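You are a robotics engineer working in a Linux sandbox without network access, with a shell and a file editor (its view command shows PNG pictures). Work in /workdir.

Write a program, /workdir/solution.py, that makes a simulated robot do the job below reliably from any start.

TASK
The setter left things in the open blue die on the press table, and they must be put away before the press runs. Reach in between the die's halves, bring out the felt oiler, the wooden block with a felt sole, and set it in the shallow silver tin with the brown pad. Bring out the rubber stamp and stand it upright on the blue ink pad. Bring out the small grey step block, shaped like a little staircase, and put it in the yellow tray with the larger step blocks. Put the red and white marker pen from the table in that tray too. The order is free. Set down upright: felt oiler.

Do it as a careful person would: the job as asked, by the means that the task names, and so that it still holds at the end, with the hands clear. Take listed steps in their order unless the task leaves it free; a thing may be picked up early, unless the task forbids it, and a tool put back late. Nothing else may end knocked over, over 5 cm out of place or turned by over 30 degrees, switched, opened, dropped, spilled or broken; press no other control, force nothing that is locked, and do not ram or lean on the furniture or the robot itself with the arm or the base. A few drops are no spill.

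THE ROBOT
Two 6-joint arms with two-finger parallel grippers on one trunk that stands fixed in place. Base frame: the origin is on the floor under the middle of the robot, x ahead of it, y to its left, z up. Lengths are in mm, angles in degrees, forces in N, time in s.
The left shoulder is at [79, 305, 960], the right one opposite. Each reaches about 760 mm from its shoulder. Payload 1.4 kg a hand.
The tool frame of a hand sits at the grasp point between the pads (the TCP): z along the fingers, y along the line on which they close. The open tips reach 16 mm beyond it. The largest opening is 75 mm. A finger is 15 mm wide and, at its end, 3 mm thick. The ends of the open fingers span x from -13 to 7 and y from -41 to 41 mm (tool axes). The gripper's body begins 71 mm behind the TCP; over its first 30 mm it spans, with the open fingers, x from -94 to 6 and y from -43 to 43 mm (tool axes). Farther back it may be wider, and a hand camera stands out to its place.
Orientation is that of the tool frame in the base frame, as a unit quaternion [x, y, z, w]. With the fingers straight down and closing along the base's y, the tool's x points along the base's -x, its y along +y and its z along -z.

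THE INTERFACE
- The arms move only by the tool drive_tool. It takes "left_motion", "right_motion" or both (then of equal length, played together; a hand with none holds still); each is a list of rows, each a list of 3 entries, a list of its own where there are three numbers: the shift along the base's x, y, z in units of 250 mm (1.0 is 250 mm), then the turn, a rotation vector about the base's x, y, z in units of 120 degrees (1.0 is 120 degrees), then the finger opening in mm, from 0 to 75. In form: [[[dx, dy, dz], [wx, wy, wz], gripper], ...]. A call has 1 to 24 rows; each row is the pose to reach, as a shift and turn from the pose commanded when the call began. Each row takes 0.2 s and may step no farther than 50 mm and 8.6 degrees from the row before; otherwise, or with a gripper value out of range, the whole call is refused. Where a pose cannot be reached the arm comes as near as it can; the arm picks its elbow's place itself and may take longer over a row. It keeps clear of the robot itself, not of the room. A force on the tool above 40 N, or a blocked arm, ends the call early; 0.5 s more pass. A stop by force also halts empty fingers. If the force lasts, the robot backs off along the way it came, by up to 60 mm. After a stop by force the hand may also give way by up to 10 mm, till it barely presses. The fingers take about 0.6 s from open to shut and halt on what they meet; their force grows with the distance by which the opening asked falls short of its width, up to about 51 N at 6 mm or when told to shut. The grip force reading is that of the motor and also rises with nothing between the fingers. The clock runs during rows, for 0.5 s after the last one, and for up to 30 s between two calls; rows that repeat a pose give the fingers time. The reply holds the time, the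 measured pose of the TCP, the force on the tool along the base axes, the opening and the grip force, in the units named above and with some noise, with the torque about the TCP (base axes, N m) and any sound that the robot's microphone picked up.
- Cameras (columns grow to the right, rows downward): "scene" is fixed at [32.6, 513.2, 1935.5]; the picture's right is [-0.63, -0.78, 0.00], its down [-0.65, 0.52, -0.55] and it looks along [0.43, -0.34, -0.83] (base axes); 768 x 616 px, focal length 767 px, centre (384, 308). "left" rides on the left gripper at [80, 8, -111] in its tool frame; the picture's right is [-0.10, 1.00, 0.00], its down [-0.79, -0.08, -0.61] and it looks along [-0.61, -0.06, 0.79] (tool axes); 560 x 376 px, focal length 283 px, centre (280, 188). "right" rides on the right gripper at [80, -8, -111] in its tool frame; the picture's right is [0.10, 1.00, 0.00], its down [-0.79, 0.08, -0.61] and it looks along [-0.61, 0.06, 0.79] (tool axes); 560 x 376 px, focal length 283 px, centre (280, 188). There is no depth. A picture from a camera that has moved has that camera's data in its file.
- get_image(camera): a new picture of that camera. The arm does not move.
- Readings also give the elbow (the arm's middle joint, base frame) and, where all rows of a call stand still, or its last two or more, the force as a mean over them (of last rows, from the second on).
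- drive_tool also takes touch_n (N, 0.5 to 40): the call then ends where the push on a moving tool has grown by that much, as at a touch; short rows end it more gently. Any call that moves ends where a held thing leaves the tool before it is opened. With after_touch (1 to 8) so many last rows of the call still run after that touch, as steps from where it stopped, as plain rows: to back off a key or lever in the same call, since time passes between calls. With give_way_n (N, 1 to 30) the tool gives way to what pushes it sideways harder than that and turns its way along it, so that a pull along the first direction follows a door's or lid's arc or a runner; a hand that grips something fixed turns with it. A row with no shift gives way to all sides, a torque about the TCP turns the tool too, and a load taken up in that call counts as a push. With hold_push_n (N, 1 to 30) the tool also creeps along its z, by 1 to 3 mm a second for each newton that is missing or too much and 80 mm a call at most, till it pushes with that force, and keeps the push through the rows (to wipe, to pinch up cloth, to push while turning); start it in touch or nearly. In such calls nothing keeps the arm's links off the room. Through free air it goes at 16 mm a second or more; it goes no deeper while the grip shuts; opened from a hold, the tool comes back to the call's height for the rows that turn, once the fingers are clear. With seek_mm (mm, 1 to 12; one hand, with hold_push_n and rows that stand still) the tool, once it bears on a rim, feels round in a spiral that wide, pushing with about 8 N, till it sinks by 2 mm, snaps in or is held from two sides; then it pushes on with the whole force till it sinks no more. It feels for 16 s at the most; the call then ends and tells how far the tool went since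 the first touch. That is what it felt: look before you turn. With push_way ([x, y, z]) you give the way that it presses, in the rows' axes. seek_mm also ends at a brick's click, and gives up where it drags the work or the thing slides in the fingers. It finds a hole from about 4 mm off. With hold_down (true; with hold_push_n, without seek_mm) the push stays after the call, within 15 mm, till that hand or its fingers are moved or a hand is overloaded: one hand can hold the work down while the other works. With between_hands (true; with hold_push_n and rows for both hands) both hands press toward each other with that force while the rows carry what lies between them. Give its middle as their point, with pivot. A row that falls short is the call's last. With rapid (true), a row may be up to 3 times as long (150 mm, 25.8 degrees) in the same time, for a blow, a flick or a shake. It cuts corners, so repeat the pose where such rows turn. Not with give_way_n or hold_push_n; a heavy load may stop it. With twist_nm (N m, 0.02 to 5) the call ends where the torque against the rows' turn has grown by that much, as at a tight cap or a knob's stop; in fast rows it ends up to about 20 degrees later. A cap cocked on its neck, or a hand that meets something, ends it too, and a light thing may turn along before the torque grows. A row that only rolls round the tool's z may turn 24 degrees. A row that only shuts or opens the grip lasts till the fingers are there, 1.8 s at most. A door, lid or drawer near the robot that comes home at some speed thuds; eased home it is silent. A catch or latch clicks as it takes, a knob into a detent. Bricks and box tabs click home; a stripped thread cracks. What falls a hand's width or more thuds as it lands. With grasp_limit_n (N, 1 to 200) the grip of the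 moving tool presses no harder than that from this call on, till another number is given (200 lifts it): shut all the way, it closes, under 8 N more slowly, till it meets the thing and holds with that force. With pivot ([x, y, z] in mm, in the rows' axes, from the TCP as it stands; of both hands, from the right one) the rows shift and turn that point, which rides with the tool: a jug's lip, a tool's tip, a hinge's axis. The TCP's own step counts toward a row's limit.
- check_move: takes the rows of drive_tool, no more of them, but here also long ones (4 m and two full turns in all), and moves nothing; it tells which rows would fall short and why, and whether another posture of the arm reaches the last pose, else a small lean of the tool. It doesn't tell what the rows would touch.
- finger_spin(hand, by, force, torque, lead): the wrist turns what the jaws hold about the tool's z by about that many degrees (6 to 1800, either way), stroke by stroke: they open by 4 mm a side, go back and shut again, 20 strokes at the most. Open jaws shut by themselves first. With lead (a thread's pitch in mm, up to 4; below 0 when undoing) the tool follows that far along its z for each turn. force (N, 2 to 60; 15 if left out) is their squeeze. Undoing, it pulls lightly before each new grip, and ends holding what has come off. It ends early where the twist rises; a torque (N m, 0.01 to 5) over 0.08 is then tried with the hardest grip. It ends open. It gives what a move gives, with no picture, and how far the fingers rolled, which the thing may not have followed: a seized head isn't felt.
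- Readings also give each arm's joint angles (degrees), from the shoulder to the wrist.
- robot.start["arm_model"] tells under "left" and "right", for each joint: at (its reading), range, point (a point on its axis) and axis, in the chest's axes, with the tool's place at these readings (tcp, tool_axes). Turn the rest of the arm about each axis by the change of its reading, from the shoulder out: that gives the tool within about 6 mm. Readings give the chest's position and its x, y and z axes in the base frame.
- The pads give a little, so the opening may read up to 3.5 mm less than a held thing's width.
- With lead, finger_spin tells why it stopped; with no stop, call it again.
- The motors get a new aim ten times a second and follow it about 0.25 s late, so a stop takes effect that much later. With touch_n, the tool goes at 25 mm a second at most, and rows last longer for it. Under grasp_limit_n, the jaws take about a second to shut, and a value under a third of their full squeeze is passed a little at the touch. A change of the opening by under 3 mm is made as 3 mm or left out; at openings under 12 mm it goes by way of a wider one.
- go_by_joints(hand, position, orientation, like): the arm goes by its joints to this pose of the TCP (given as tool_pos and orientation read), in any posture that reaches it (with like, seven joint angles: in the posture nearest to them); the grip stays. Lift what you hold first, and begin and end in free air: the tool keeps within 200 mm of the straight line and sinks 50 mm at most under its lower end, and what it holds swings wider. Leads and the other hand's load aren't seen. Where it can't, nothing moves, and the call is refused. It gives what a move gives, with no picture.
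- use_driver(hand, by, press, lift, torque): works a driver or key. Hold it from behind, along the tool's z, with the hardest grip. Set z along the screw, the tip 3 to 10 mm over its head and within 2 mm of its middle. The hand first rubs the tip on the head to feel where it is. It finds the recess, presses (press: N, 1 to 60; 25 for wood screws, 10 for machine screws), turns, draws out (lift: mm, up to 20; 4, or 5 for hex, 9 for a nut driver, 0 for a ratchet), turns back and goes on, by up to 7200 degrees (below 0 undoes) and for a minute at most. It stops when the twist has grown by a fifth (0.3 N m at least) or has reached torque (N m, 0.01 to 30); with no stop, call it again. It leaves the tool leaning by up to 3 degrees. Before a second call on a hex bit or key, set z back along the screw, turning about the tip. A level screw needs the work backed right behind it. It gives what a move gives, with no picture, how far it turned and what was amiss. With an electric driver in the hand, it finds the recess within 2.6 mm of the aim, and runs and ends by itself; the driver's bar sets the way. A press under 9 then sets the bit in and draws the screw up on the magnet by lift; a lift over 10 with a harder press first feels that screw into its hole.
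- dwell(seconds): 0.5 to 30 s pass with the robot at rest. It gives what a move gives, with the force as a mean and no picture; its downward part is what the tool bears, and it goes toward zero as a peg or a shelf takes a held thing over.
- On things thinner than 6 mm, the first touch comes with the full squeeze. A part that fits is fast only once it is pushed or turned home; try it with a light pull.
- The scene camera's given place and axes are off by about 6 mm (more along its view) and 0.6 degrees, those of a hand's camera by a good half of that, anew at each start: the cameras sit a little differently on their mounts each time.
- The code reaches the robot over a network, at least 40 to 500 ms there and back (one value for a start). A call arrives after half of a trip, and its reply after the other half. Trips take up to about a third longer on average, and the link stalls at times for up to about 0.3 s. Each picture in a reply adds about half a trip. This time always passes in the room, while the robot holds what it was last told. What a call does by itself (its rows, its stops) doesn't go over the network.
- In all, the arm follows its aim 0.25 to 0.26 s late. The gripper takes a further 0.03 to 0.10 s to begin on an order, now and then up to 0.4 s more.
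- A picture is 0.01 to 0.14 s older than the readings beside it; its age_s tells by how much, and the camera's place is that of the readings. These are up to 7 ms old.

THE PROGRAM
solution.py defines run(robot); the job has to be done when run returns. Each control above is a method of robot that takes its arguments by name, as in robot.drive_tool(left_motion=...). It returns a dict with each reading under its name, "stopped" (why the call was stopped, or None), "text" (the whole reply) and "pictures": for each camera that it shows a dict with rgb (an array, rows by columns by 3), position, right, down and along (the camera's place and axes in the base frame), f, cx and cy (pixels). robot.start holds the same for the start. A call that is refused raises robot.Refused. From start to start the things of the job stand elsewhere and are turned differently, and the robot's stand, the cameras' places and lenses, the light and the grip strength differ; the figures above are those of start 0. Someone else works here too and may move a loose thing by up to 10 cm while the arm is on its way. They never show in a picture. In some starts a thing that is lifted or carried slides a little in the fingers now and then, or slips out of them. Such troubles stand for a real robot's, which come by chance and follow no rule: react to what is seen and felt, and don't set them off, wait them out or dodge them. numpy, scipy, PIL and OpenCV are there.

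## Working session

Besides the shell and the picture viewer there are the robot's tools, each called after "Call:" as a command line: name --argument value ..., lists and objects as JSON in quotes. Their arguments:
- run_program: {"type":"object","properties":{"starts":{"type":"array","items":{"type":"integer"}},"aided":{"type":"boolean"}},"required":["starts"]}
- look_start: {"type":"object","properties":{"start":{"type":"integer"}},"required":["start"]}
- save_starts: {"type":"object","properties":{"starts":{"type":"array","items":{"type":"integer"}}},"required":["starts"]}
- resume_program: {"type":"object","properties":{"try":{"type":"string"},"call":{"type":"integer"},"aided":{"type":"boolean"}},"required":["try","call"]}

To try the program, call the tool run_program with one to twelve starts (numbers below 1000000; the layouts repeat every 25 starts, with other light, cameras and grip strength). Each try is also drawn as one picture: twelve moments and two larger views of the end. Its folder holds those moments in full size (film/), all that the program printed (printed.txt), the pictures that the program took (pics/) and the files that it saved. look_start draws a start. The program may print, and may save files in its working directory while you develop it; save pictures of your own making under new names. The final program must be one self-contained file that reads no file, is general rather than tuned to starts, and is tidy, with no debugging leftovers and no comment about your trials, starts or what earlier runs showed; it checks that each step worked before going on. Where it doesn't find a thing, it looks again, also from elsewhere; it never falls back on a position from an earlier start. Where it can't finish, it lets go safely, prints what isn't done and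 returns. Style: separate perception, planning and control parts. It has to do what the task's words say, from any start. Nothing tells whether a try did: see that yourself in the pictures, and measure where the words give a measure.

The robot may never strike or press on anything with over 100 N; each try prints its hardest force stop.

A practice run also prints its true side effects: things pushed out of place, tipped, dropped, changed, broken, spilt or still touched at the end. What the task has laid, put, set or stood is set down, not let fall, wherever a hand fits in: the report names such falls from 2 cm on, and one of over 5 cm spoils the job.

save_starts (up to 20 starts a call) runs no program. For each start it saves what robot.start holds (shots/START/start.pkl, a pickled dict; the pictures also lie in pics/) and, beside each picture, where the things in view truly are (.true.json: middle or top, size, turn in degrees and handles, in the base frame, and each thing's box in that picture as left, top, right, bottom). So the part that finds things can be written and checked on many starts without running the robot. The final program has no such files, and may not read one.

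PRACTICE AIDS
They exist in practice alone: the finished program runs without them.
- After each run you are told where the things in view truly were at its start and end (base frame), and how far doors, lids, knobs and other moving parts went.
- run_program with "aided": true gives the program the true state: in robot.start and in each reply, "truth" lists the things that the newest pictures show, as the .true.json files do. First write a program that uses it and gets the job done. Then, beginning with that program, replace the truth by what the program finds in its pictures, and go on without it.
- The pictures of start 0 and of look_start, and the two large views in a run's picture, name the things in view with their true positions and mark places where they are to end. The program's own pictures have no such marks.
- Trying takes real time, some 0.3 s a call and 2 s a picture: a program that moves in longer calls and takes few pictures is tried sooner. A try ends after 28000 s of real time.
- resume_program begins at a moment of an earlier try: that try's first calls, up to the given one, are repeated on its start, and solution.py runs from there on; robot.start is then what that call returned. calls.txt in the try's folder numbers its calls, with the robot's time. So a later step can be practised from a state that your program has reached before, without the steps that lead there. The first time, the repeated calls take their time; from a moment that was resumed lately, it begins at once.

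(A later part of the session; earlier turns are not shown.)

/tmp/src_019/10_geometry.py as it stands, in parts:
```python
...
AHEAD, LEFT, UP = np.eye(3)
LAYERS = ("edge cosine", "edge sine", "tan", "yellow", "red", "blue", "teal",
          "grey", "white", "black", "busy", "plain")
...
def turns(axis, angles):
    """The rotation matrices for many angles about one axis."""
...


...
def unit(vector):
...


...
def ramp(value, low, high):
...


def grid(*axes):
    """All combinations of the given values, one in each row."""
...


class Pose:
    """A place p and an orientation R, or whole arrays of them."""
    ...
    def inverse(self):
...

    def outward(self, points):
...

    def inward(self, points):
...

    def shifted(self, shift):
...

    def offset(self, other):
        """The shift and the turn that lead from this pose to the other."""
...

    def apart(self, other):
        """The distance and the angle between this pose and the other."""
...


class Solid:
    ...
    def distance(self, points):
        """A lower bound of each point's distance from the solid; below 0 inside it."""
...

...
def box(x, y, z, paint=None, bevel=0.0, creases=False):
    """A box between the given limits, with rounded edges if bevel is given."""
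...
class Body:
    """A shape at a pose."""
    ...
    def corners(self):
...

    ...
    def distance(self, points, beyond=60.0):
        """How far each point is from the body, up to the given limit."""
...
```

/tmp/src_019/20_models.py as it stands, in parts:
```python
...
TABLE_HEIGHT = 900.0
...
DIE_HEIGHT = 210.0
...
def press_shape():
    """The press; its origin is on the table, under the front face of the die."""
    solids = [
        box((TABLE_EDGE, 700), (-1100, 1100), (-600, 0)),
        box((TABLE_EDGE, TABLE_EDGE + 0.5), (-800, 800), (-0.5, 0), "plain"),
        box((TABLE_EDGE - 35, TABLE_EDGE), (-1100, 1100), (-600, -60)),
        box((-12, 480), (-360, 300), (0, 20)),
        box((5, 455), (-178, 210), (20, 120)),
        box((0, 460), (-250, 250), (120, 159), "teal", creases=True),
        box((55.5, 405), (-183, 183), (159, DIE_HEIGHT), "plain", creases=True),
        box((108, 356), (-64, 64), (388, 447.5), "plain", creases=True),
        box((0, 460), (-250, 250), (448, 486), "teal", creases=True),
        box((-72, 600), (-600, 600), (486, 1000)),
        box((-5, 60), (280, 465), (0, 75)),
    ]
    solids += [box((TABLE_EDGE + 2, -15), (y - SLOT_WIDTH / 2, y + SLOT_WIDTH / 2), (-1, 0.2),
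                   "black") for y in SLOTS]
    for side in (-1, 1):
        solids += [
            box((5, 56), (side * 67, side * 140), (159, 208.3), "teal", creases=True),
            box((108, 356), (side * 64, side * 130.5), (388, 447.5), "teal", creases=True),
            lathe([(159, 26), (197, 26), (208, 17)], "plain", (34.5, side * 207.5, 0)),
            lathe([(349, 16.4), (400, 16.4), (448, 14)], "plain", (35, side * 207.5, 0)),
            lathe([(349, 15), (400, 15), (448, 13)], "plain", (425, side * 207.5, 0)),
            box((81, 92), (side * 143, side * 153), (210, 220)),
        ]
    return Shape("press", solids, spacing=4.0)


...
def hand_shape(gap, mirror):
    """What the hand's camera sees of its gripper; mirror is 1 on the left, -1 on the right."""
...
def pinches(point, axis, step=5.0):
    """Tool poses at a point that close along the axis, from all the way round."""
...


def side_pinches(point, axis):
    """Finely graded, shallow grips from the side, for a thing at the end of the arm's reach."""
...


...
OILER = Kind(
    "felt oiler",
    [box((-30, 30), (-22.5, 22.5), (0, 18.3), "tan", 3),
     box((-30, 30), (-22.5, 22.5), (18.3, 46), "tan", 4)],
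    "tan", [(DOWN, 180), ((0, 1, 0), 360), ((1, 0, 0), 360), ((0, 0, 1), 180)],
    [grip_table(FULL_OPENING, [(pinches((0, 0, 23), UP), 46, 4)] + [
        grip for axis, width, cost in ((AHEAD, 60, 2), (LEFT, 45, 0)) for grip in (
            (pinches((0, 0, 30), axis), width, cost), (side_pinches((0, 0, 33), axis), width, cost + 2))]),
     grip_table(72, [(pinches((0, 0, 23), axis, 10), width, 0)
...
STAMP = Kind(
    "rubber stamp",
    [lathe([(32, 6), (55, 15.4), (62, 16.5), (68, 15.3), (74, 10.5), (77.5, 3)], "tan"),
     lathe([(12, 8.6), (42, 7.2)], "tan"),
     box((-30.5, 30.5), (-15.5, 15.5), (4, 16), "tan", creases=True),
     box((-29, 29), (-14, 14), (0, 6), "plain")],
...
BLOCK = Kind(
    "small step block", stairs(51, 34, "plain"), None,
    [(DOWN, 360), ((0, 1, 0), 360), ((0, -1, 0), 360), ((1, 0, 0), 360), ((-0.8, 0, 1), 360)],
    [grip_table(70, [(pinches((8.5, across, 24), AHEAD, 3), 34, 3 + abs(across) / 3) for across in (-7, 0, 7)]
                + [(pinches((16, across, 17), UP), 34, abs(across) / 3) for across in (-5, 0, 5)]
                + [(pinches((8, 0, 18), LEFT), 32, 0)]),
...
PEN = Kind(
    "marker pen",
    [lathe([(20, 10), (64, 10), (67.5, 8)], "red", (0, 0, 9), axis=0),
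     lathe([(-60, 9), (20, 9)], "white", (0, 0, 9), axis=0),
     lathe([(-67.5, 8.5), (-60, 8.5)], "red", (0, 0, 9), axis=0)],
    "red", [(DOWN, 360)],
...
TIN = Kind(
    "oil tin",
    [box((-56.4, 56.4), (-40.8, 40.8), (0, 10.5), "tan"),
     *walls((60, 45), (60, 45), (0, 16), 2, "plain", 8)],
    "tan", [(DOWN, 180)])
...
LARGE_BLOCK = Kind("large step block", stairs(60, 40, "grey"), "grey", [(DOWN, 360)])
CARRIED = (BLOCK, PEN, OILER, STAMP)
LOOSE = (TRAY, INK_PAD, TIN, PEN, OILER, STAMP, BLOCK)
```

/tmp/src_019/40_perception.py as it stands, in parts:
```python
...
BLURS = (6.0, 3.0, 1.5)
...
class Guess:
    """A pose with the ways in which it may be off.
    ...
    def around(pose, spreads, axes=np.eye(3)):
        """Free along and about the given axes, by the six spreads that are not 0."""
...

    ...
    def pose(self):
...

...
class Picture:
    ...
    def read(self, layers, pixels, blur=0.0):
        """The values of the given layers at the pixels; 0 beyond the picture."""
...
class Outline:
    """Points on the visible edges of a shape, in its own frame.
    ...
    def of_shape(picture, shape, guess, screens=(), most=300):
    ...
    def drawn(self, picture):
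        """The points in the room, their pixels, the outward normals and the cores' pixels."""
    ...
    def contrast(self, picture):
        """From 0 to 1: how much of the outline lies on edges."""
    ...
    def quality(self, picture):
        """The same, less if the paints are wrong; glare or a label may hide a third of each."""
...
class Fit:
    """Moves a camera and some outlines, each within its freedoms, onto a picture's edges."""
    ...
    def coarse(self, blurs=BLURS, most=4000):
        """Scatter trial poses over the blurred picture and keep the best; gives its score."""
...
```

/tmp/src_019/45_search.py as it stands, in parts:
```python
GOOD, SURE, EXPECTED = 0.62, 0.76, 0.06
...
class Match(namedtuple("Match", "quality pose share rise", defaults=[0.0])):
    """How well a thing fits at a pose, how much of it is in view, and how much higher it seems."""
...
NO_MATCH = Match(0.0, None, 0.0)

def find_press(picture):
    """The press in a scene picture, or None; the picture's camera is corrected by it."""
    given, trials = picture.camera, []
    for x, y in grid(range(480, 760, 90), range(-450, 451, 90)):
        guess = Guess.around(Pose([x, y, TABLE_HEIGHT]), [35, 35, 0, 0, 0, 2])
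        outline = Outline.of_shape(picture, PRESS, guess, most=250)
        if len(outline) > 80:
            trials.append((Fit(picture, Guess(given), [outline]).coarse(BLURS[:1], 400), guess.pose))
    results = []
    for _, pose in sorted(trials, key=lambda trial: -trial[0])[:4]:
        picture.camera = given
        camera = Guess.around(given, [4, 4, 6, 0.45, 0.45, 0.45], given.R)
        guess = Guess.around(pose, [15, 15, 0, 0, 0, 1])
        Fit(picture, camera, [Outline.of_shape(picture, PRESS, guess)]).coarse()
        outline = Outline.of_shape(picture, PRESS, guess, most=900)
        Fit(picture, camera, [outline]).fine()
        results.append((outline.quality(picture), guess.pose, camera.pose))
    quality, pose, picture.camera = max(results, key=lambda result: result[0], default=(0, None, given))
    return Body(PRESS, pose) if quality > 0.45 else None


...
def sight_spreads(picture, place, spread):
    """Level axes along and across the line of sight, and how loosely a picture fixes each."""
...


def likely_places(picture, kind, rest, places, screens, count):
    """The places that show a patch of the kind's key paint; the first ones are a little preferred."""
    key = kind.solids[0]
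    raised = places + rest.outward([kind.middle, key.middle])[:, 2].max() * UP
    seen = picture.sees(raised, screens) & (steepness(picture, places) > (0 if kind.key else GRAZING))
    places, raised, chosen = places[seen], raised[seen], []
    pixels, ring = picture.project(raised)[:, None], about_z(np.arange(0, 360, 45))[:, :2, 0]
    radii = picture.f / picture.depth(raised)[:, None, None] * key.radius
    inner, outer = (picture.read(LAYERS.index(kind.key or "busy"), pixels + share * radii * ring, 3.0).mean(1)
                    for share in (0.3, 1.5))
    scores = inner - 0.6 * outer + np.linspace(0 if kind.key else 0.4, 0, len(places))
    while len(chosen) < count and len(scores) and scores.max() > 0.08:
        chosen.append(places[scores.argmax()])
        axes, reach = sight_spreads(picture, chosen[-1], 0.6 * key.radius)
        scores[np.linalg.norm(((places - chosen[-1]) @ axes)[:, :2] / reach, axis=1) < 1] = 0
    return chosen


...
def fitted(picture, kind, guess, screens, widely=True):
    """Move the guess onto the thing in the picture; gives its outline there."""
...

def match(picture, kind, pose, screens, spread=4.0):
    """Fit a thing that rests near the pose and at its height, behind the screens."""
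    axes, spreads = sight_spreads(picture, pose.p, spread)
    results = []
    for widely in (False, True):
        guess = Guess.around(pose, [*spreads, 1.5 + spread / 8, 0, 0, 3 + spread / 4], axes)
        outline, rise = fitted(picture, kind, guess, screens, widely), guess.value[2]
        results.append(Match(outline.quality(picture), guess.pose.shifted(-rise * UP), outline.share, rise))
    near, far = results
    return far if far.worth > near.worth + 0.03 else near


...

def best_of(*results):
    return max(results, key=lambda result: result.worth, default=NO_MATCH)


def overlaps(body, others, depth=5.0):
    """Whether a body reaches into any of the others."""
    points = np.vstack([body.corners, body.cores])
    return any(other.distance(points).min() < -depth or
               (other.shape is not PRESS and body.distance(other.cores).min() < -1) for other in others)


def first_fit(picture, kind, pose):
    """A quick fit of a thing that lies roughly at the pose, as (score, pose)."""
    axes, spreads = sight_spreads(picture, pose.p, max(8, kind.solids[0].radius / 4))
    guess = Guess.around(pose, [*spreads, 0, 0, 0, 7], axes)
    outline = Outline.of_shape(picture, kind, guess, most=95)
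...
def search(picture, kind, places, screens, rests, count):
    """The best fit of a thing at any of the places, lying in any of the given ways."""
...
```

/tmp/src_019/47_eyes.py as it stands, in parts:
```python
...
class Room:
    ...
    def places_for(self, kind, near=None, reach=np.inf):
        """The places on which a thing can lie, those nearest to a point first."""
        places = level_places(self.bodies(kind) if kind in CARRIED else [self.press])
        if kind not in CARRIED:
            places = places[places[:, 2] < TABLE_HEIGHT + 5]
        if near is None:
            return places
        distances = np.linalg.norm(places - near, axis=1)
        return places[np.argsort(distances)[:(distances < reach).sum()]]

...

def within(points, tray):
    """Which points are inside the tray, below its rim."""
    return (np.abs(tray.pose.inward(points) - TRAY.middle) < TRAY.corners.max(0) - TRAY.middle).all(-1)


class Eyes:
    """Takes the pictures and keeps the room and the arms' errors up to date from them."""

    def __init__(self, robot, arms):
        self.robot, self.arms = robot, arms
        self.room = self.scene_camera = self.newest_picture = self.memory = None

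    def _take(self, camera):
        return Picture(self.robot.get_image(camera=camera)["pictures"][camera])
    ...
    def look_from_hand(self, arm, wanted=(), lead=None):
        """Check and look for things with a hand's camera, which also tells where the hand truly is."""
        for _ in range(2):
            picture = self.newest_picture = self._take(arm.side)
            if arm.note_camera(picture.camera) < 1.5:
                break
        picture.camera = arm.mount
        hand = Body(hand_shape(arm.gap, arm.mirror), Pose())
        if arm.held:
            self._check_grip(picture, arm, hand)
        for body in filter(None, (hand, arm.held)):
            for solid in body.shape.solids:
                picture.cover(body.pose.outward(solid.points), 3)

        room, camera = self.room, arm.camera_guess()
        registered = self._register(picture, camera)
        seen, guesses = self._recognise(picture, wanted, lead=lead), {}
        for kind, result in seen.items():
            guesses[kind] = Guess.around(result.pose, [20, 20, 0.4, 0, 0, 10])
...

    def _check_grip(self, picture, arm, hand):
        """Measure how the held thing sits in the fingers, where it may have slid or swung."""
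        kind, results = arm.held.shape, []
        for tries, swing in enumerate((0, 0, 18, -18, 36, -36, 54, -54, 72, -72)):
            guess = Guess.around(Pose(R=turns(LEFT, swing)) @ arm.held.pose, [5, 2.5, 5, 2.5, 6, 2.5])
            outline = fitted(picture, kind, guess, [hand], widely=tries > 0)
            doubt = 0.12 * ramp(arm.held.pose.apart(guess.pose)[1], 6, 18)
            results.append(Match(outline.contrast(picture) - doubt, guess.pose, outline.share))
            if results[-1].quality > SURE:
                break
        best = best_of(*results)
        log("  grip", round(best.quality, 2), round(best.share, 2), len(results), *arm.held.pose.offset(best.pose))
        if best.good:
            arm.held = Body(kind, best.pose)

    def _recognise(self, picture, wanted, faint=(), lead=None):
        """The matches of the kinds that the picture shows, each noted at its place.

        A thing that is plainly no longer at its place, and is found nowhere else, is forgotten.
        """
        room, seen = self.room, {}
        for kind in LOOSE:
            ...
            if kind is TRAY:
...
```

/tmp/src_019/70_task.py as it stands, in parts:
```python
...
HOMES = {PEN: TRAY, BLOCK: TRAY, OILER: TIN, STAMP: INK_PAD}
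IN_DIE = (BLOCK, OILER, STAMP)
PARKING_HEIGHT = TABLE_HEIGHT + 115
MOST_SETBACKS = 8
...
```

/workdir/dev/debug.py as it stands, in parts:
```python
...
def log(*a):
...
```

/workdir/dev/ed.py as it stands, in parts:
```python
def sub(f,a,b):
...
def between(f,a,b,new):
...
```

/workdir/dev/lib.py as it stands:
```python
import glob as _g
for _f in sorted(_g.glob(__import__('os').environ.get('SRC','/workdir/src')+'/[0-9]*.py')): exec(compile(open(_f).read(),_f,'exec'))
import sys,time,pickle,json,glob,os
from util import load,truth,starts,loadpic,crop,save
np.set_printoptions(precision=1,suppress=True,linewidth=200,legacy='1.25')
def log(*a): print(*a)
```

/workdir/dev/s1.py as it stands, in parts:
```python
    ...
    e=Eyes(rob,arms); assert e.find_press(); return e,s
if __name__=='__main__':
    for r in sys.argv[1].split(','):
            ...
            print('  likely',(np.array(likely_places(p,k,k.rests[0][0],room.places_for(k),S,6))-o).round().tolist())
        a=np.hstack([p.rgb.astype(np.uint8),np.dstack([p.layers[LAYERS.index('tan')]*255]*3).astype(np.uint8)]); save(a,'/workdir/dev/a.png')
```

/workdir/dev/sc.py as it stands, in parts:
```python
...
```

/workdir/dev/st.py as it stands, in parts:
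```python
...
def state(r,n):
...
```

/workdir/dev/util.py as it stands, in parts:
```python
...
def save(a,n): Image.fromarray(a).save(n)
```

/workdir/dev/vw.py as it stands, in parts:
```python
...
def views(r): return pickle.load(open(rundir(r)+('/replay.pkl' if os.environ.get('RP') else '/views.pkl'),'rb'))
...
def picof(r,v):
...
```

```bash
cd /workdir/dev; export OMP_NUM_THREADS=1 OPENBLAS_NUM_THREADS=1; cat > gc.py.tmp <<'E'
E
rm gc.py.tmp; cat > g1.py <<'E'
# in-hand check on recorded views
from st import *
import lib
def held_view(r,n):
    V=views(r); v=[v for v in V if v['n']==n][0]; d,p=picof(r,v); room,arms,pl=state(r,n); a=arms[v['side']=='right']; p.camera=a.mount
    return v,d,p,a,Body(hand_shape(a.gap,a.mirror),Pose())
def shown(d,p,kind,pose,hand,k=1.5,text=''):
    a=cv2.resize(((d['rgb']/255.)**.75*255).astype(np.uint8),None,fx=k,fy=k,interpolation=cv2.INTER_CUBIC)
    o=Outline.of_shape(p,kind,Guess(pose),[hand])
    if len(o):
        for u in o.drawn(p)[1]: cv2.circle(a,tuple(((u+.5)*k).astype(int)),1,(255,0,255),-1)
    a=np.ascontiguousarray(a[::-1,::-1][int(90*k):,int(130*k):int(430*k)]); cv2.putText(a,text,(5,18),0,.55,(0,255,0),2); return a
def sheet(ims,cols):
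    ims=ims+[0*ims[0]]*(-len(ims)%cols); save(np.vstack([np.hstack(ims[i:i+cols]) for i in range(0,len(ims),cols)]),'/workdir/dev/a.png')
if __name__=='__main__':
    ims=[]
    for n in (168,179,140):
        v,d,p,a,hand=held_view('19:113',n); kind=a.held.shape; res=[]
        for sw in(0,-25,25,-50):
          for dx,dz in((0,0),(8,18),(-8,18),(14,28),(0,30)):
            g=Guess.around(Pose((dx,0,dz),turns(LEFT,sw))@a.held.pose,[5,2.5,5,2.5,6,2.5]); o=fitted(p,kind,g,[hand]); res.append((o.contrast(p),o.quality(p),g.pose))
        res.sort(key=lambda r:-r[0])
        for c,q,P in res[:4]:
            s,t=a.held.pose.offset(P); ims.append(shown(d,p,kind,P,hand,1.3,f'{n} {c:.2f} {q:.2f} {s.round()} {t[1]:.0f}'))
    sheet(ims,4)
E
python g1.py
```

```text
(no output)
```

View /workdir/dev/a.png

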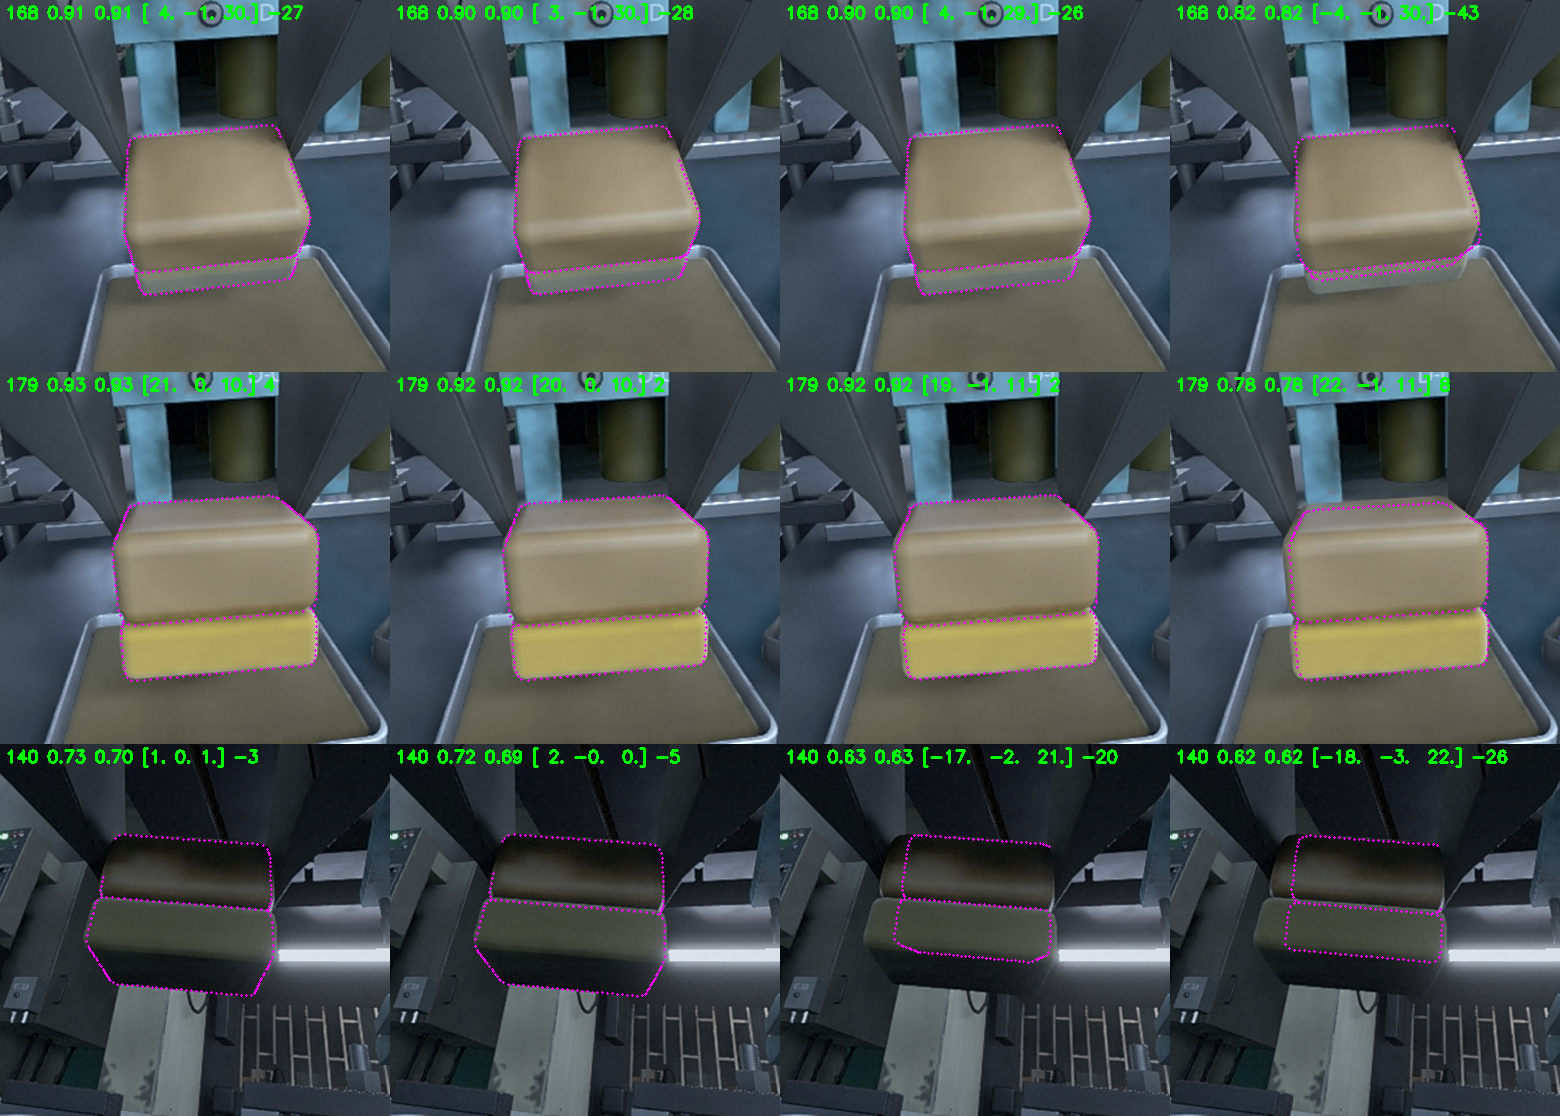

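```bash
cd /workdir/runs; python - <<'E'
import re,glob
import numpy as np
for f in sorted(glob.glob('019*/log.txt')+glob.glob('01[56]*/log.txt')):
    L=open(f).read().split('\n'); out=[]
    for i,l in enumerate(L[:-1]):
        m=re.search(r'^\[(\d+).* d ([lr]) (\d+) \[([^]]*)\] (\d+) F \[([^]]*)\] gap (\S+)',l)
        if m:
            p=np.array(m[4].split(),float); F=np.array(m[6].split(),float)
            if F[2]>5 and 'lower' not in L[i+1] and m[3]!='3': out.append(f'{m[1]}:z{p[2]:.0f},g{float(m[7]):.0f},F{F[2]:.0f}')
    print(f[:12],' '.join(out))
E
```

```text
015_start11/ 
015_start15/ 
015_start18/ 
015_start2/l 
016_start17/ 158:z993,g29,F6 159:z993,g29,F11 160:z993,g29,F14 161:z990,g29,F15 162:z989,g29,F16
016_start20/ 
016_start21/ 
016_start3/l 
016_start36/ 
016_start8/l 157:z1209,g30,F6
019_start105 
019_start109 
019_start110 
019_start112 
019_start113 170:z973,g59,F8 171:z970,g59,F8 172:z966,g59,F10 173:z961,g59,F13 174:z955,g59,F12 180:z961,g59,F5 181:z960,g59,F6 183:z958,g59,F5 184:z958,g59,F9 197:z958,g59,F7 199:z958,g59,F7 200:z957,g59,F7 206:z929,g74,F7 310:z938,g74,F5 311:z937,g74,F6 312:z936,g74,F6
019_start114 
```

```bash
cd /workdir/dev; cat ed.py; python - <<'E'
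from ed import *
M='/workdir/src/20_models.py'; P='/workdir/src/40_perception.py'; S='/workdir/src/45_search.py'; E_='/workdir/src/47_eyes.py'; PL='/workdir/src/50_planning.py'; C='/workdir/src/60_control.py'; T='/workdir/src/70_task.py'
import inspect; print(inspect.signature(sub))
E
```

```text
def sub(f,a,b):
    f='/workdir/src/'+f if '/' not in f else f
    s=open(f).read(); assert s.count(a)==1,(f,s.count(a),a); open(f,'w').write(s.replace(a,b,1))
def between(f,a,b,new):
    f='/workdir/src/'+f if '/' not in f else f
    s=open(f).read(); i=s.index(a); j=s.index(b,i) if b else len(s); open(f,'w').write(s[:i]+new+s[j:])
(f, a, b)
```

```bash
cd /workdir/dev; python - <<'E'
from ed import *
sub('20_models.py','''        box((-72, 600), (-600, 600), (486, 1000)),
''','''        box((15, 445), (-235, 235), (486, 580)),
        box((-72, 600), (-600, 600), (580, 1000)),
''')
sub('20_models.py','''CARRIED = (BLOCK, PEN, OILER, STAMP)
''','''CARRIED = (BLOCK, PEN, OILER, STAMP)
IN_DIE = (BLOCK, OILER, STAMP)
''')
sub('70_task.py','''IN_DIE = (BLOCK, OILER, STAMP)
''','')
sub('20_models.py','''            (pinches((0, 0, 30), axis), width, cost), (side_pinches((0, 0, 33), axis), width, cost + 2))]),''',
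'''            (pinches((0, 0, 24), axis), width, cost), (pinches((0, 0, 30), axis), width, cost + 2.5),
            (side_pinches((0, 0, 33), axis), width, cost + 4.5))]),''')
sub('20_models.py','[(pinches((0, 0, 23), UP), 46, 4)]','[(pinches((0, 0, 23), UP), 46, 6)]')
sub('47_eyes.py','''            places = places[places[:, 2] < TABLE_HEIGHT + 5]
        if near''','''            places = places[places[:, 2] < TABLE_HEIGHT + 5]
        elif kind in IN_DIE and kind not in self.handled:
            places = places[places[:, 2] > TABLE_HEIGHT + DIE_HEIGHT / 2]
        if near''')
sub('45_search.py','''        scores[np.linalg.norm(((places - chosen[-1]) @ axes)[:, :2] / reach, axis=1) < 1] = 0
''','''        distances = np.linalg.norm(((places - chosen[-1]) @ axes)[:, :2] / reach, axis=1)
        scores *= np.where(distances < 5, 0.8 if kind.key else 1, 1) * (distances > 1)
''')
sub('45_search.py','''def match(picture, kind, pose, screens, spread=4.0):
    """Fit a thing that rests near the pose and at its height, behind the screens."""
    axes, spreads = sight_spreads(picture, pose.p, spread)
    results = []
''','''def match(picture, kind, pose, screens, spread=4.0):
    """Fit a thing that rests near the pose and at its height, behind the screens.

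    On the tin, a thing of its pad's colour has to fit better.
    """
    axes, spreads = sight_spreads(picture, pose.p, spread)
    doubt = 0.14 * any(body.shape is TIN and kind.key == TIN.key and over(pose.p, body) for body in screens)
    results = []
''')
sub('45_search.py','''        results.append(Match(outline.quality(picture), guess.pose.shifted(-rise * UP), outline.share, rise))
''','''        results.append(Match(outline.quality(picture) - doubt, guess.pose.shifted(-rise * UP), outline.share, rise))
''')
sub('45_search.py','''def find_press(picture):''','''def best_of(*results):
    return max(results, key=lambda result: result.worth, default=NO_MATCH)


def over(points, body):
    """Which points lie within the outline that a box-shaped body has from above."""
    return (np.abs(body.pose.inward(points)) < body.shape.corners.max(0))[..., :2].all(-1)


def within(points, tray):
    """Which points are inside the tray, below its rim."""
    return over(points, tray) & (points[..., 2] < tray.corners[:, 2].max())


def find_press(picture):''')
sub('45_search.py','''def best_of(*results):
    return max(results, key=lambda result: result.worth, default=NO_MATCH)


def overlaps''','''def in_hand(picture, held, hand):
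    """The match of a held thing, which may have slid between the fingers and swung about their line."""
    def refitted(pose, widely):
        guess = Guess.around(pose, [5, 2.5, 5, 2.5, 6, 2.5])
        outline = fitted(picture, kind, guess, [hand], widely)
        slide, swing = held.pose.inverse().apart(guess.pose.inverse())
        doubt = 0.12 * max(ramp(swing, 6, 18), ramp(slide, 8, 20))
        return Match(outline.contrast(picture) - doubt, guess.pose, outline.share)

    kind, trials = held.shape, []
    best = best_of(refitted(held.pose, False), refitted(held.pose, True))
    if best.quality > SURE:
        return best
    for x, z, swing in grid(range(-24, 25, 12), range(-24, 25, 12), range(-72, 73, 18)):
        guess = Guess.around(Pose(R=turns(LEFT, swing)) @ held.pose.shifted((x, 0, z)), [5, 1.5, 5, 0, 7, 0])
        if np.hypot(x, z) < 30 and Body(kind, guess.pose).distance(grid([0], [0], (0, 12))).min() < 4:
            outline = Outline.of_shape(picture, kind, guess, [hand], most=95)
            if len(outline) >= 12:
                trials.append((Fit(picture, Guess(picture.camera), [outline]).coarse(BLURS[:2], 160), guess.pose))
    trials.sort(key=lambda trial: -trial[0])
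    return best_of(best, *[refitted(pose, widely) for _, pose in trials[:8] for widely in (False, True)])


def overlaps''')
between('47_eyes.py','def within(points, tray):','class Eyes:','')
between('47_eyes.py','    def _check_grip(self','    def _recognise(','')
sub('47_eyes.py','''            self._check_grip(picture, arm, hand)
''','''            grip = in_hand(picture, arm.held, hand)
            log("  grip", round(grip.quality, 2), round(grip.share, 2), *arm.held.pose.inverse().offset(grip.pose.inverse()))
            if grip.good:
                arm.held = Body(arm.held.shape, grip.pose)
''')
E
cat > g2.py <<'E'
# benchmark of the in-hand check: the recorded grip is taken as true, the prior is moved off it
from g1 import *
import multiprocessing as mp
def one(job):
    r,n=job; v,d,p,a,hand=held_view(r,n); kind=a.held.shape; rng=np.random.default_rng(n); out=[]
    t0=time.time(); m0=in_hand(p,a.held,hand); s,w=a.held.pose.inverse().apart(m0.pose.inverse())
    txt=f'{r} {n} {kind.name.split()[-1]:6} q {m0.quality:.2f} {s:.0f}mm {w:.0f}° {time.time()-t0:.1f}s |'
    true=m0.pose if m0.good else a.held.pose; down=a.pose.R.T@-UP*(1,0,1)
    for k in range(3):
        prior=(Pose(R=turns(LEFT,rng.uniform(-45,45)))@true).shifted(-unit(down+rng.normal(size=3)*(.3,0,.3))*rng.uniform(5,22))
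        t0=time.time(); m=in_hand(p,Body(kind,prior),hand); s,w=true.inverse().apart(m.pose.inverse())
        if kind is PEN: w=np.degrees(np.arccos(min(1,abs(true.R[:,0]@m.pose.R[:,0]))))
        txt+=f' {m.quality:.2f} {s:3.0f}mm {w:3.0f}° '+('    ' if m.good and s<7 and w<9 else 'BAD ' if m.good else 'none')+'|'
    return txt+f' {time.time()-t0:.1f}s'
if __name__=='__main__':
    J=[]
    for r in sys.argv[1].split(','):
        last=None
        for v in views(r):
            if v['held'] and (not last or v['n']-last>6): J.append((r,v['n'])); last=v['n']
    with mp.Pool(2) as P:
        for t in sorted(P.map(one,J,1),key=lambda t:t.split()[2]): print(t)
E
export OMP_NUM_THREADS=1 OPENBLAS_NUM_THREADS=1; timeout 570 python g2.py 19:105,19:109,19:110,19:112,19:113,19:114,16:3,15:15
```

```text
19:105 34 block  q 0.89 0mm 0° 0.3s | 0.77   0mm   0°     | 0.77   0mm   0°     | 0.77   0mm   0°     | 1.8s
19:109 49 block  q 0.72 0mm 0° 2.4s | 0.64   0mm   0°     | 0.61   1mm   0° none| 0.52  15mm  68° none| 1.8s
19:110 36 block  q 0.85 0mm 0° 0.2s | 0.73   1mm   0°     | 0.84   1mm   0°     | 0.76   1mm   0°     | 2.1s
19:112 38 block  q 0.74 0mm 0° 2.2s | 0.62   1mm   2°     | 0.73   1mm   0°     | 0.58  21mm  54° none| 2.2s
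19:113 40 block  q 0.88 0mm 0° 0.2s | 0.67   7mm  67° BAD | 0.68   7mm  67° BAD | 0.76   0mm   0°     | 2.1s
19:114 79 block  q 0.78 0mm 0° 0.2s | 0.69   1mm   2°     | 0.69   1mm   2°     | 0.70   1mm   2°     | 2.0s
16:3 62 block  q 0.84 0mm 0° 0.2s | 0.76   0mm   0°     | 0.75   0mm   0°     | 0.73   3mm   2°     | 2.6s
15:15 64 block  q 0.80 0mm 0° 0.2s | 0.64  17mm  45° BAD | 0.67   1mm   0°     | 0.68   0mm   0°     | 2.2s
19:105 111 oiler  q 0.75 0mm 0° 2.6s | 0.66  19mm  27° BAD | 0.66  19mm  34° BAD | 0.72  10mm  10° BAD | 2.5s
19:105 134 oiler  q 0.91 0mm 0° 0.6s | 0.78  14mm 104° BAD | 0.79   0mm   0°     | 0.79   1mm   2°     | 0.1s
19:110 96 oiler  q 0.72 1mm 2° 2.7s | 0.50  34mm  35° none| 0.55  24mm  55° none| 0.53  24mm  55° none| 2.3s
19:110 126 oiler  q 0.87 0mm 1° 0.2s | 0.76   9mm  27° BAD | 0.77   5mm  18° BAD | 0.82   9mm  27° BAD | 0.1s
19:110 155 oiler  q 0.90 0mm 0° 0.2s | 0.79   0mm   0°     | 0.78   0mm   1°     | 0.85   0mm   0°     | 0.1s
19:112 104 oiler  q 0.77 1mm 1° 0.2s | 0.62  18mm  58° none| 0.56  10mm  10° none| 0.59  15mm  20° none| 2.7s
19:112 131 oiler  q 0.88 0mm 0° 0.2s | 0.84   1mm   4°     | 0.76   0mm   0°     | 0.77   1mm   1°     | 2.4s
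19:113 140 oiler  q 0.73 2mm 3° 2.7s | 0.54  32mm  70° none| 0.56  32mm  70° none| 0.61  19mm  30° none| 2.1s
19:113 168 oiler  q 0.71 29mm 51° 2.8s | 0.71   9mm  11° BAD | 0.75   2mm   6°     | 0.71   1mm   1°     | 2.2s
19:113 179 oiler  q 0.81 22mm 4° 3.1s | 0.81   0mm   0°     | 0.81   0mm   0°     | 0.81   0mm   0°     | 2.9s
19:113 194 oiler  q 0.81 21mm 7° 2.8s | 0.82   1mm   1°     | 0.83   1mm   1°     | 0.82   1mm   1°     | 2.2s
19:113 320 oiler  q 0.93 1mm 2° 0.2s | 0.81   0mm   0°     | 0.81   0mm   0°     | 0.83   0mm   0°     | 1.8s
19:114 147 oiler  q 0.67 0mm 1° 2.9s | 0.62  25mm  53° BAD | 0.63  10mm  26° BAD | 0.55  25mm  73° none| 2.7s
19:114 170 oiler  q 0.88 0mm 0° 0.2s | 0.78   0mm   1°     | 0.77   0mm   1°     | 0.76   0mm   0°     | 3.0s
16:3 120 oiler  q 0.72 0mm 0° 3.2s | 0.50  23mm  52° none| 0.63   1mm   1°     | 0.49  23mm  52° none| 2.2s
16:3 141 oiler  q 0.81 0mm 0° 0.3s | 0.70   0mm   1°     | 0.72   0mm   1°     | 0.70   0mm   1°     | 2.9s
15:15 91 oiler  q 0.75 5mm 5° 2.8s | 0.57   7mm  15° none| 0.54   3mm   5° none| 0.54   3mm   6° none| 3.1s
15:15 112 oiler  q 0.77 0mm 0° 0.3s | 0.67   0mm   1°     | 0.68   0mm   1°     | 0.66   0mm   1°     | 2.5s
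19:105 77 pen    q 0.90 5mm 1° 0.2s | 0.79   2mm   1°     | 0.80   3mm   1°     | 0.80   3mm   1°     | 2.1s
19:109 81 pen    q 0.78 1mm 0° 0.2s | 0.73   4mm   1°     | 0.77   0mm   0°     | 0.68  14mm   3° BAD | 2.2s
19:110 69 pen    q 0.89 1mm 0° 0.2s | 0.84   1mm   0°     | 0.79   1mm   1°     | 0.78   2mm   1°     | 2.0s
19:112 71 pen    q 0.83 1mm 0° 0.2s | 0.76   9mm   4° BAD | 0.73   9mm   3° BAD | 0.75   7mm   2°     | 2.5s
19:113 71 pen    q 0.90 1mm 0° 0.2s | 0.79   1mm   0°     | 0.78   0mm   0°     | 0.78   1mm   0°     | 1.7s
19:114 117 pen    q 0.90 3mm 0° 0.2s | 0.78   0mm   0°     | 0.79   0mm   0°     | 0.78   1mm   0°     | 2.2s
16:3 95 pen    q 0.88 2mm 0° 0.2s | 0.86   2mm   1°     | 0.85   1mm   0°     | 0.77   1mm   0°     | 2.6s
15:15 24 pen    q 0.90 1mm 0° 0.2s | 0.82   1mm   0°     | 0.80   2mm   1°     | 0.77   0mm   0°     | 0.1s
19:105 162 stamp  q 0.78 1mm 1° 0.2s | 0.76   6mm   5°     | 0.76   6mm   5°     | 0.75   6mm   5°     | 2.1s
19:105 188 stamp  q 0.78 0mm 0° 0.2s | 0.77   6mm   3°     | 0.82   6mm   3°     | 0.79   3mm   1°     | 0.1s
19:109 133 stamp  q 0.68 0mm 1° 2.4s | 0.59   0mm   1° none| 0.63   5mm  13° BAD | 0.57   1mm   1° none| 2.2s
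19:109 156 stamp  q 0.75 1mm 1° 2.5s | 0.65   2mm   2°     | 0.64   1mm   1°     | 0.64   0mm   0°     | 2.3s
19:110 186 stamp  q 0.80 1mm 2° 0.2s | 0.74   1mm   1°     | 0.69   0mm   1°     | 0.69   1mm   1°     | 3.0s
19:110 216 stamp  q 0.84 1mm 2° 0.2s | 0.72   0mm   0°     | 0.71   1mm   2°     | 0.72   1mm   1°     | 2.5s
19:112 161 stamp  q 0.83 1mm 1° 0.3s | 0.79   3mm   5°     | 0.72   3mm   5°     | 0.73   0mm   2°     | 2.6s
19:112 184 stamp  q 0.88 0mm 0° 0.2s | 0.76   1mm   0°     | 0.76   1mm   0°     | 0.76   2mm   1°     | 0.1s
19:113 253 stamp  q 0.82 1mm 2° 0.2s | 0.73  10mm  12° BAD | 0.72   1mm   2°     | 0.71   0mm   1°     | 2.3s
19:113 279 stamp  q 0.86 3mm 2° 2.7s | 0.73   0mm   0°     | 0.75   0mm   0°     | 0.74   1mm   1°     | 2.6s
19:114 196 stamp  q 0.79 1mm 3° 0.2s | 0.68   0mm   1°     | 0.70   9mm  16° BAD | 0.70   9mm  16° BAD | 2.6s
19:114 219 stamp  q 0.85 0mm 0° 0.2s | 0.76   1mm   1°     | 0.73   1mm   0°     | 0.84   1mm   1°     | 0.1s
16:3 165 stamp  q 0.73 0mm 1° 1.8s | 0.61   1mm   0° none| 0.63   1mm   2°     | 0.63   1mm   2°     | 2.2s
16:3 191 stamp  q 0.82 0mm 0° 0.2s | 0.71   0mm   0°     | 0.73   0mm   0°     | 0.74   0mm   0°     | 1.9s
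15:15 138 stamp  q 0.71 0mm 0° 2.8s | 0.60   0mm   1° none| 0.64   0mm   1°     | 0.65   0mm   1°     | 2.6s
15:15 162 stamp  q 0.83 0mm 0° 0.2s | 0.71   1mm   0°     | 0.76   1mm   0°     | 0.71   1mm   0°     | 2.8s
```

```bash
cd /workdir/dev; python - <<'E'
from ed import *
between('45_search.py','def in_hand(','def overlaps','''def in_hand(picture, held, hand):
    """The match of a held thing, which may have slid between the fingers and swung about their line."""
    def doubt(pose):
        slide, swing = held.pose.inverse().apart(pose.inverse())
        return 0.12 * max(ramp(swing, 6, 18), ramp(slide, 8, 20))

    def refitted(poses):
        results = []
        for pose, widely in itertools.product(poses, (False, True)):
            guess = Guess.around(pose, [5, 2.5, 5, 2.5, 6, 2.5])
            outline = fitted(picture, kind, guess, [hand], widely)
            results.append(Match(outline.contrast(picture) - doubt(guess.pose), guess.pose, outline.share))
        return results

    kind, trials = held.shape, []
    near = best_of(*refitted([held.pose]))
    if near.quality > SURE and doubt(near.pose) < 0.03:
        return near
    for x, z, swing in grid(range(-24, 25, 12), range(-24, 25, 12), range(-72, 73, 18)):
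        guess = Guess.around(Pose(R=turns(LEFT, swing)) @ held.pose.shifted((x, 0, z)), [5, 1.5, 5, 0, 7, 0])
        if np.hypot(x, z) < 30 and Body(kind, guess.pose).distance(grid([0], [0], (0, 12))).min() < 4:
            outline = Outline.of_shape(picture, kind, guess, [hand], most=95)
            if len(outline) >= 12:
                trials.append((Fit(picture, Guess(picture.camera), [outline]).coarse(BLURS[:2], 160), guess.pose))
    trials.sort(key=lambda trial: -trial[0])
    far = best_of(*refitted([pose for _, pose in trials[:16]]), near)
    middle = far.pose.outward(kind.middle)
    swung = Pose(middle, turns(LEFT, [-24, -12, 12, 24])) @ far.pose.shifted(-middle)
    return best_of(far, *refitted(swung))


''')
E
sed -i 's/if v\[.held.\] and (not last/if v["held"] and sys.argv[2] in v["held"][0] and (not last/' g2.py
export OMP_NUM_THREADS=1 OPENBLAS_NUM_THREADS=1; timeout 570 python g2.py 19:105,19:109,19:110,19:112,19:113,19:114,16:3,15:15 oiler
```

```text
19:105 111 oiler  q 0.75 0mm 0° 3.8s | 0.66  19mm  27° BAD | 0.66  19mm  34° BAD | 0.72  10mm  10° BAD | 3.0s
19:105 134 oiler  q 0.91 0mm 0° 0.3s | 0.80   0mm   0°     | 0.79   0mm   1°     | 0.82   0mm   1°     | 3.5s
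19:110 96 oiler  q 0.72 1mm 2° 4.1s | 0.57  24mm  56° none| 0.56  24mm  56° none| 0.53  24mm  56° none| 3.8s
19:110 126 oiler  q 0.87 0mm 1° 0.2s | 0.76   9mm  27° BAD | 0.77   5mm  18° BAD | 0.85   9mm  27° BAD | 3.5s
19:110 155 oiler  q 0.90 0mm 0° 0.3s | 0.79   1mm   1°     | 0.78   0mm   1°     | 0.87   0mm   1°     | 4.4s
19:112 104 oiler  q 0.77 1mm 1° 0.2s | 0.62  18mm  58° none| 0.58  19mm  58° none| 0.59  15mm  20° none| 4.5s
19:112 131 oiler  q 0.88 0mm 0° 0.2s | 0.83   1mm   4°     | 0.76   0mm   1°     | 0.77   1mm   1°     | 4.5s
19:113 140 oiler  q 0.73 2mm 3° 4.3s | 0.56  33mm  70° none| 0.56  32mm  70° none| 0.62  20mm  29° BAD | 4.0s
19:113 168 oiler  q 0.78 30mm 26° 5.1s | 0.78   0mm   1°     | 0.83   1mm   2°     | 0.78   0mm   0°     | 3.7s
19:113 179 oiler  q 0.81 22mm 3° 4.9s | 0.81   0mm   0°     | 0.82   0mm   0°     | 0.81   0mm   1°     | 4.5s
19:113 194 oiler  q 0.82 21mm 8° 4.5s | 0.81   0mm   1°     | 0.82   0mm   1°     | 0.82   1mm   0°     | 3.6s
19:113 320 oiler  q 0.93 1mm 2° 0.2s | 0.82   0mm   1°     | 0.81   0mm   0°     | 0.85   0mm   1°     | 3.5s
19:114 147 oiler  q 0.68 0mm 1° 4.9s | 0.62  25mm  53° BAD | 0.63  14mm  18° BAD | 0.56  25mm  73° none| 4.5s
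19:114 170 oiler  q 0.88 0mm 0° 0.3s | 0.78   0mm   1°     | 0.77   0mm   1°     | 0.77   0mm   2°     | 4.7s
16:3 120 oiler  q 0.72 0mm 0° 4.6s | 0.52  22mm  51° none| 0.63   1mm   1°     | 0.50  11mm 107° none| 4.2s
16:3 141 oiler  q 0.81 0mm 0° 0.3s | 0.71   1mm   3°     | 0.72   0mm   1°     | 0.70   1mm   1°     | 4.2s
15:15 91 oiler  q 0.75 5mm 5° 4.4s | 0.58   3mm   6° none| 0.61   1mm   1° none| 0.64   0mm   0°     | 4.3s
15:15 112 oiler  q 0.77 0mm 0° 0.3s | 0.67   0mm   1°     | 0.68   0mm   1°     | 0.67   0mm   1°     | 4.8s
```

```bash
cd /workdir/dev; rm -rf /tmp/srcx; cp -r ../src /tmp/srcx; python - <<'E'
from ed import *
sub('/tmp/srcx/45_search.py','''            if len(outline) >= 12:
                trials.append((Fit(picture, Guess(picture.camera), [outline]).coarse(BLURS[:2], 160), guess.pose))
    trials.sort''','''            if len(outline) >= 12:
                trials.append((Fit(picture, Guess(picture.camera), [outline]).coarse(BLURS[1:], 200), guess.pose))
    trials.sort''')
sub('/tmp/srcx/45_search.py','''    kind, trials = held.shape, []
''','''    kind, trials = __import__("copy").copy(held.shape), []
    kind.layers = 0 * kind.layers + LAYERS.index("plain")
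''')
E
export OMP_NUM_THREADS=1 OPENBLAS_NUM_THREADS=1; SRC=/tmp/srcx timeout 570 python g2.py 19:105,19:109,19:110,19:112,19:113,19:114,16:3,15:15 oiler
```

```text
19:105 111 oiler  q 0.75 1mm 0° 5.3s | 0.64   0mm   0°     | 0.64   0mm   1°     | 0.67   0mm   0°     | 4.8s
19:105 134 oiler  q 0.91 0mm 0° 0.4s | 0.80   0mm   0°     | 0.79   0mm   0°     | 0.81   0mm   0°     | 4.0s
19:110 96 oiler  q 0.71 0mm 2° 5.2s | 0.59   0mm   0° none| 0.60   0mm   0° none| 0.59   0mm   0° none| 4.3s
19:110 126 oiler  q 0.86 1mm 1° 0.4s | 0.77   9mm  27° BAD | 0.76   9mm  27° BAD | 0.78   8mm  32° BAD | 0.1s
19:110 155 oiler  q 0.89 1mm 0° 0.2s | 0.80   1mm   1°     | 0.79   0mm   1°     | 0.87   1mm   1°     | 5.0s
19:112 104 oiler  q 0.80 0mm 0° 0.2s | 0.69   1mm   0°     | 0.70   1mm   0°     | 0.69   1mm   0°     | 4.8s
19:112 131 oiler  q 0.89 0mm 1° 0.2s | 0.83   1mm   2°     | 0.76   1mm   2°     | 0.77   1mm   2°     | 4.3s
19:113 140 oiler  q 0.77 4mm 3° 0.2s | 0.68   1mm   0°     | 0.65   1mm   0°     | 0.65   0mm   0°     | 4.4s
19:113 168 oiler  q 0.78 29mm 25° 5.6s | 0.78   0mm   0°     | 0.84   1mm   2°     | 0.78   2mm   4°     | 3.8s
19:113 179 oiler  q 0.81 22mm 5° 4.8s | 0.81   0mm   1°     | 0.81   0mm   0°     | 0.81   0mm   0°     | 4.7s
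19:113 194 oiler  q 0.82 20mm 8° 5.3s | 0.82   0mm   1°     | 0.82   0mm   1°     | 0.82   0mm   0°     | 4.6s
19:113 320 oiler  q 0.88 0mm 0° 0.2s | 0.82   1mm   2°     | 0.81   1mm   2°     | 0.84   1mm   3°     | 3.3s
19:114 147 oiler  q 0.74 2mm 3° 4.9s | 0.62   0mm   0°     | 0.63   0mm   0°     | 0.63   1mm   0°     | 4.4s
19:114 170 oiler  q 0.88 0mm 0° 0.3s | 0.78   0mm   3°     | 0.78   0mm   3°     | 0.78   1mm   3°     | 5.0s
16:3 120 oiler  q 0.75 3mm 1° 5.4s | 0.64   1mm   1°     | 0.66   1mm   1°     | 0.62   1mm   1°     | 4.6s
16:3 141 oiler  q 0.81 0mm 0° 0.2s | 0.70   0mm   1°     | 0.72   0mm   3°     | 0.70   1mm   1°     | 4.8s
15:15 91 oiler  q 0.77 5mm 6° 5.2s | 0.64   1mm   0°     | 0.64   0mm   0°     | 0.63   0mm   0°     | 4.8s
15:15 112 oiler  q 0.78 0mm 1° 0.3s | 0.66   0mm   1°     | 0.71   0mm   1°     | 0.69   0mm   0°     | 4.0s
```

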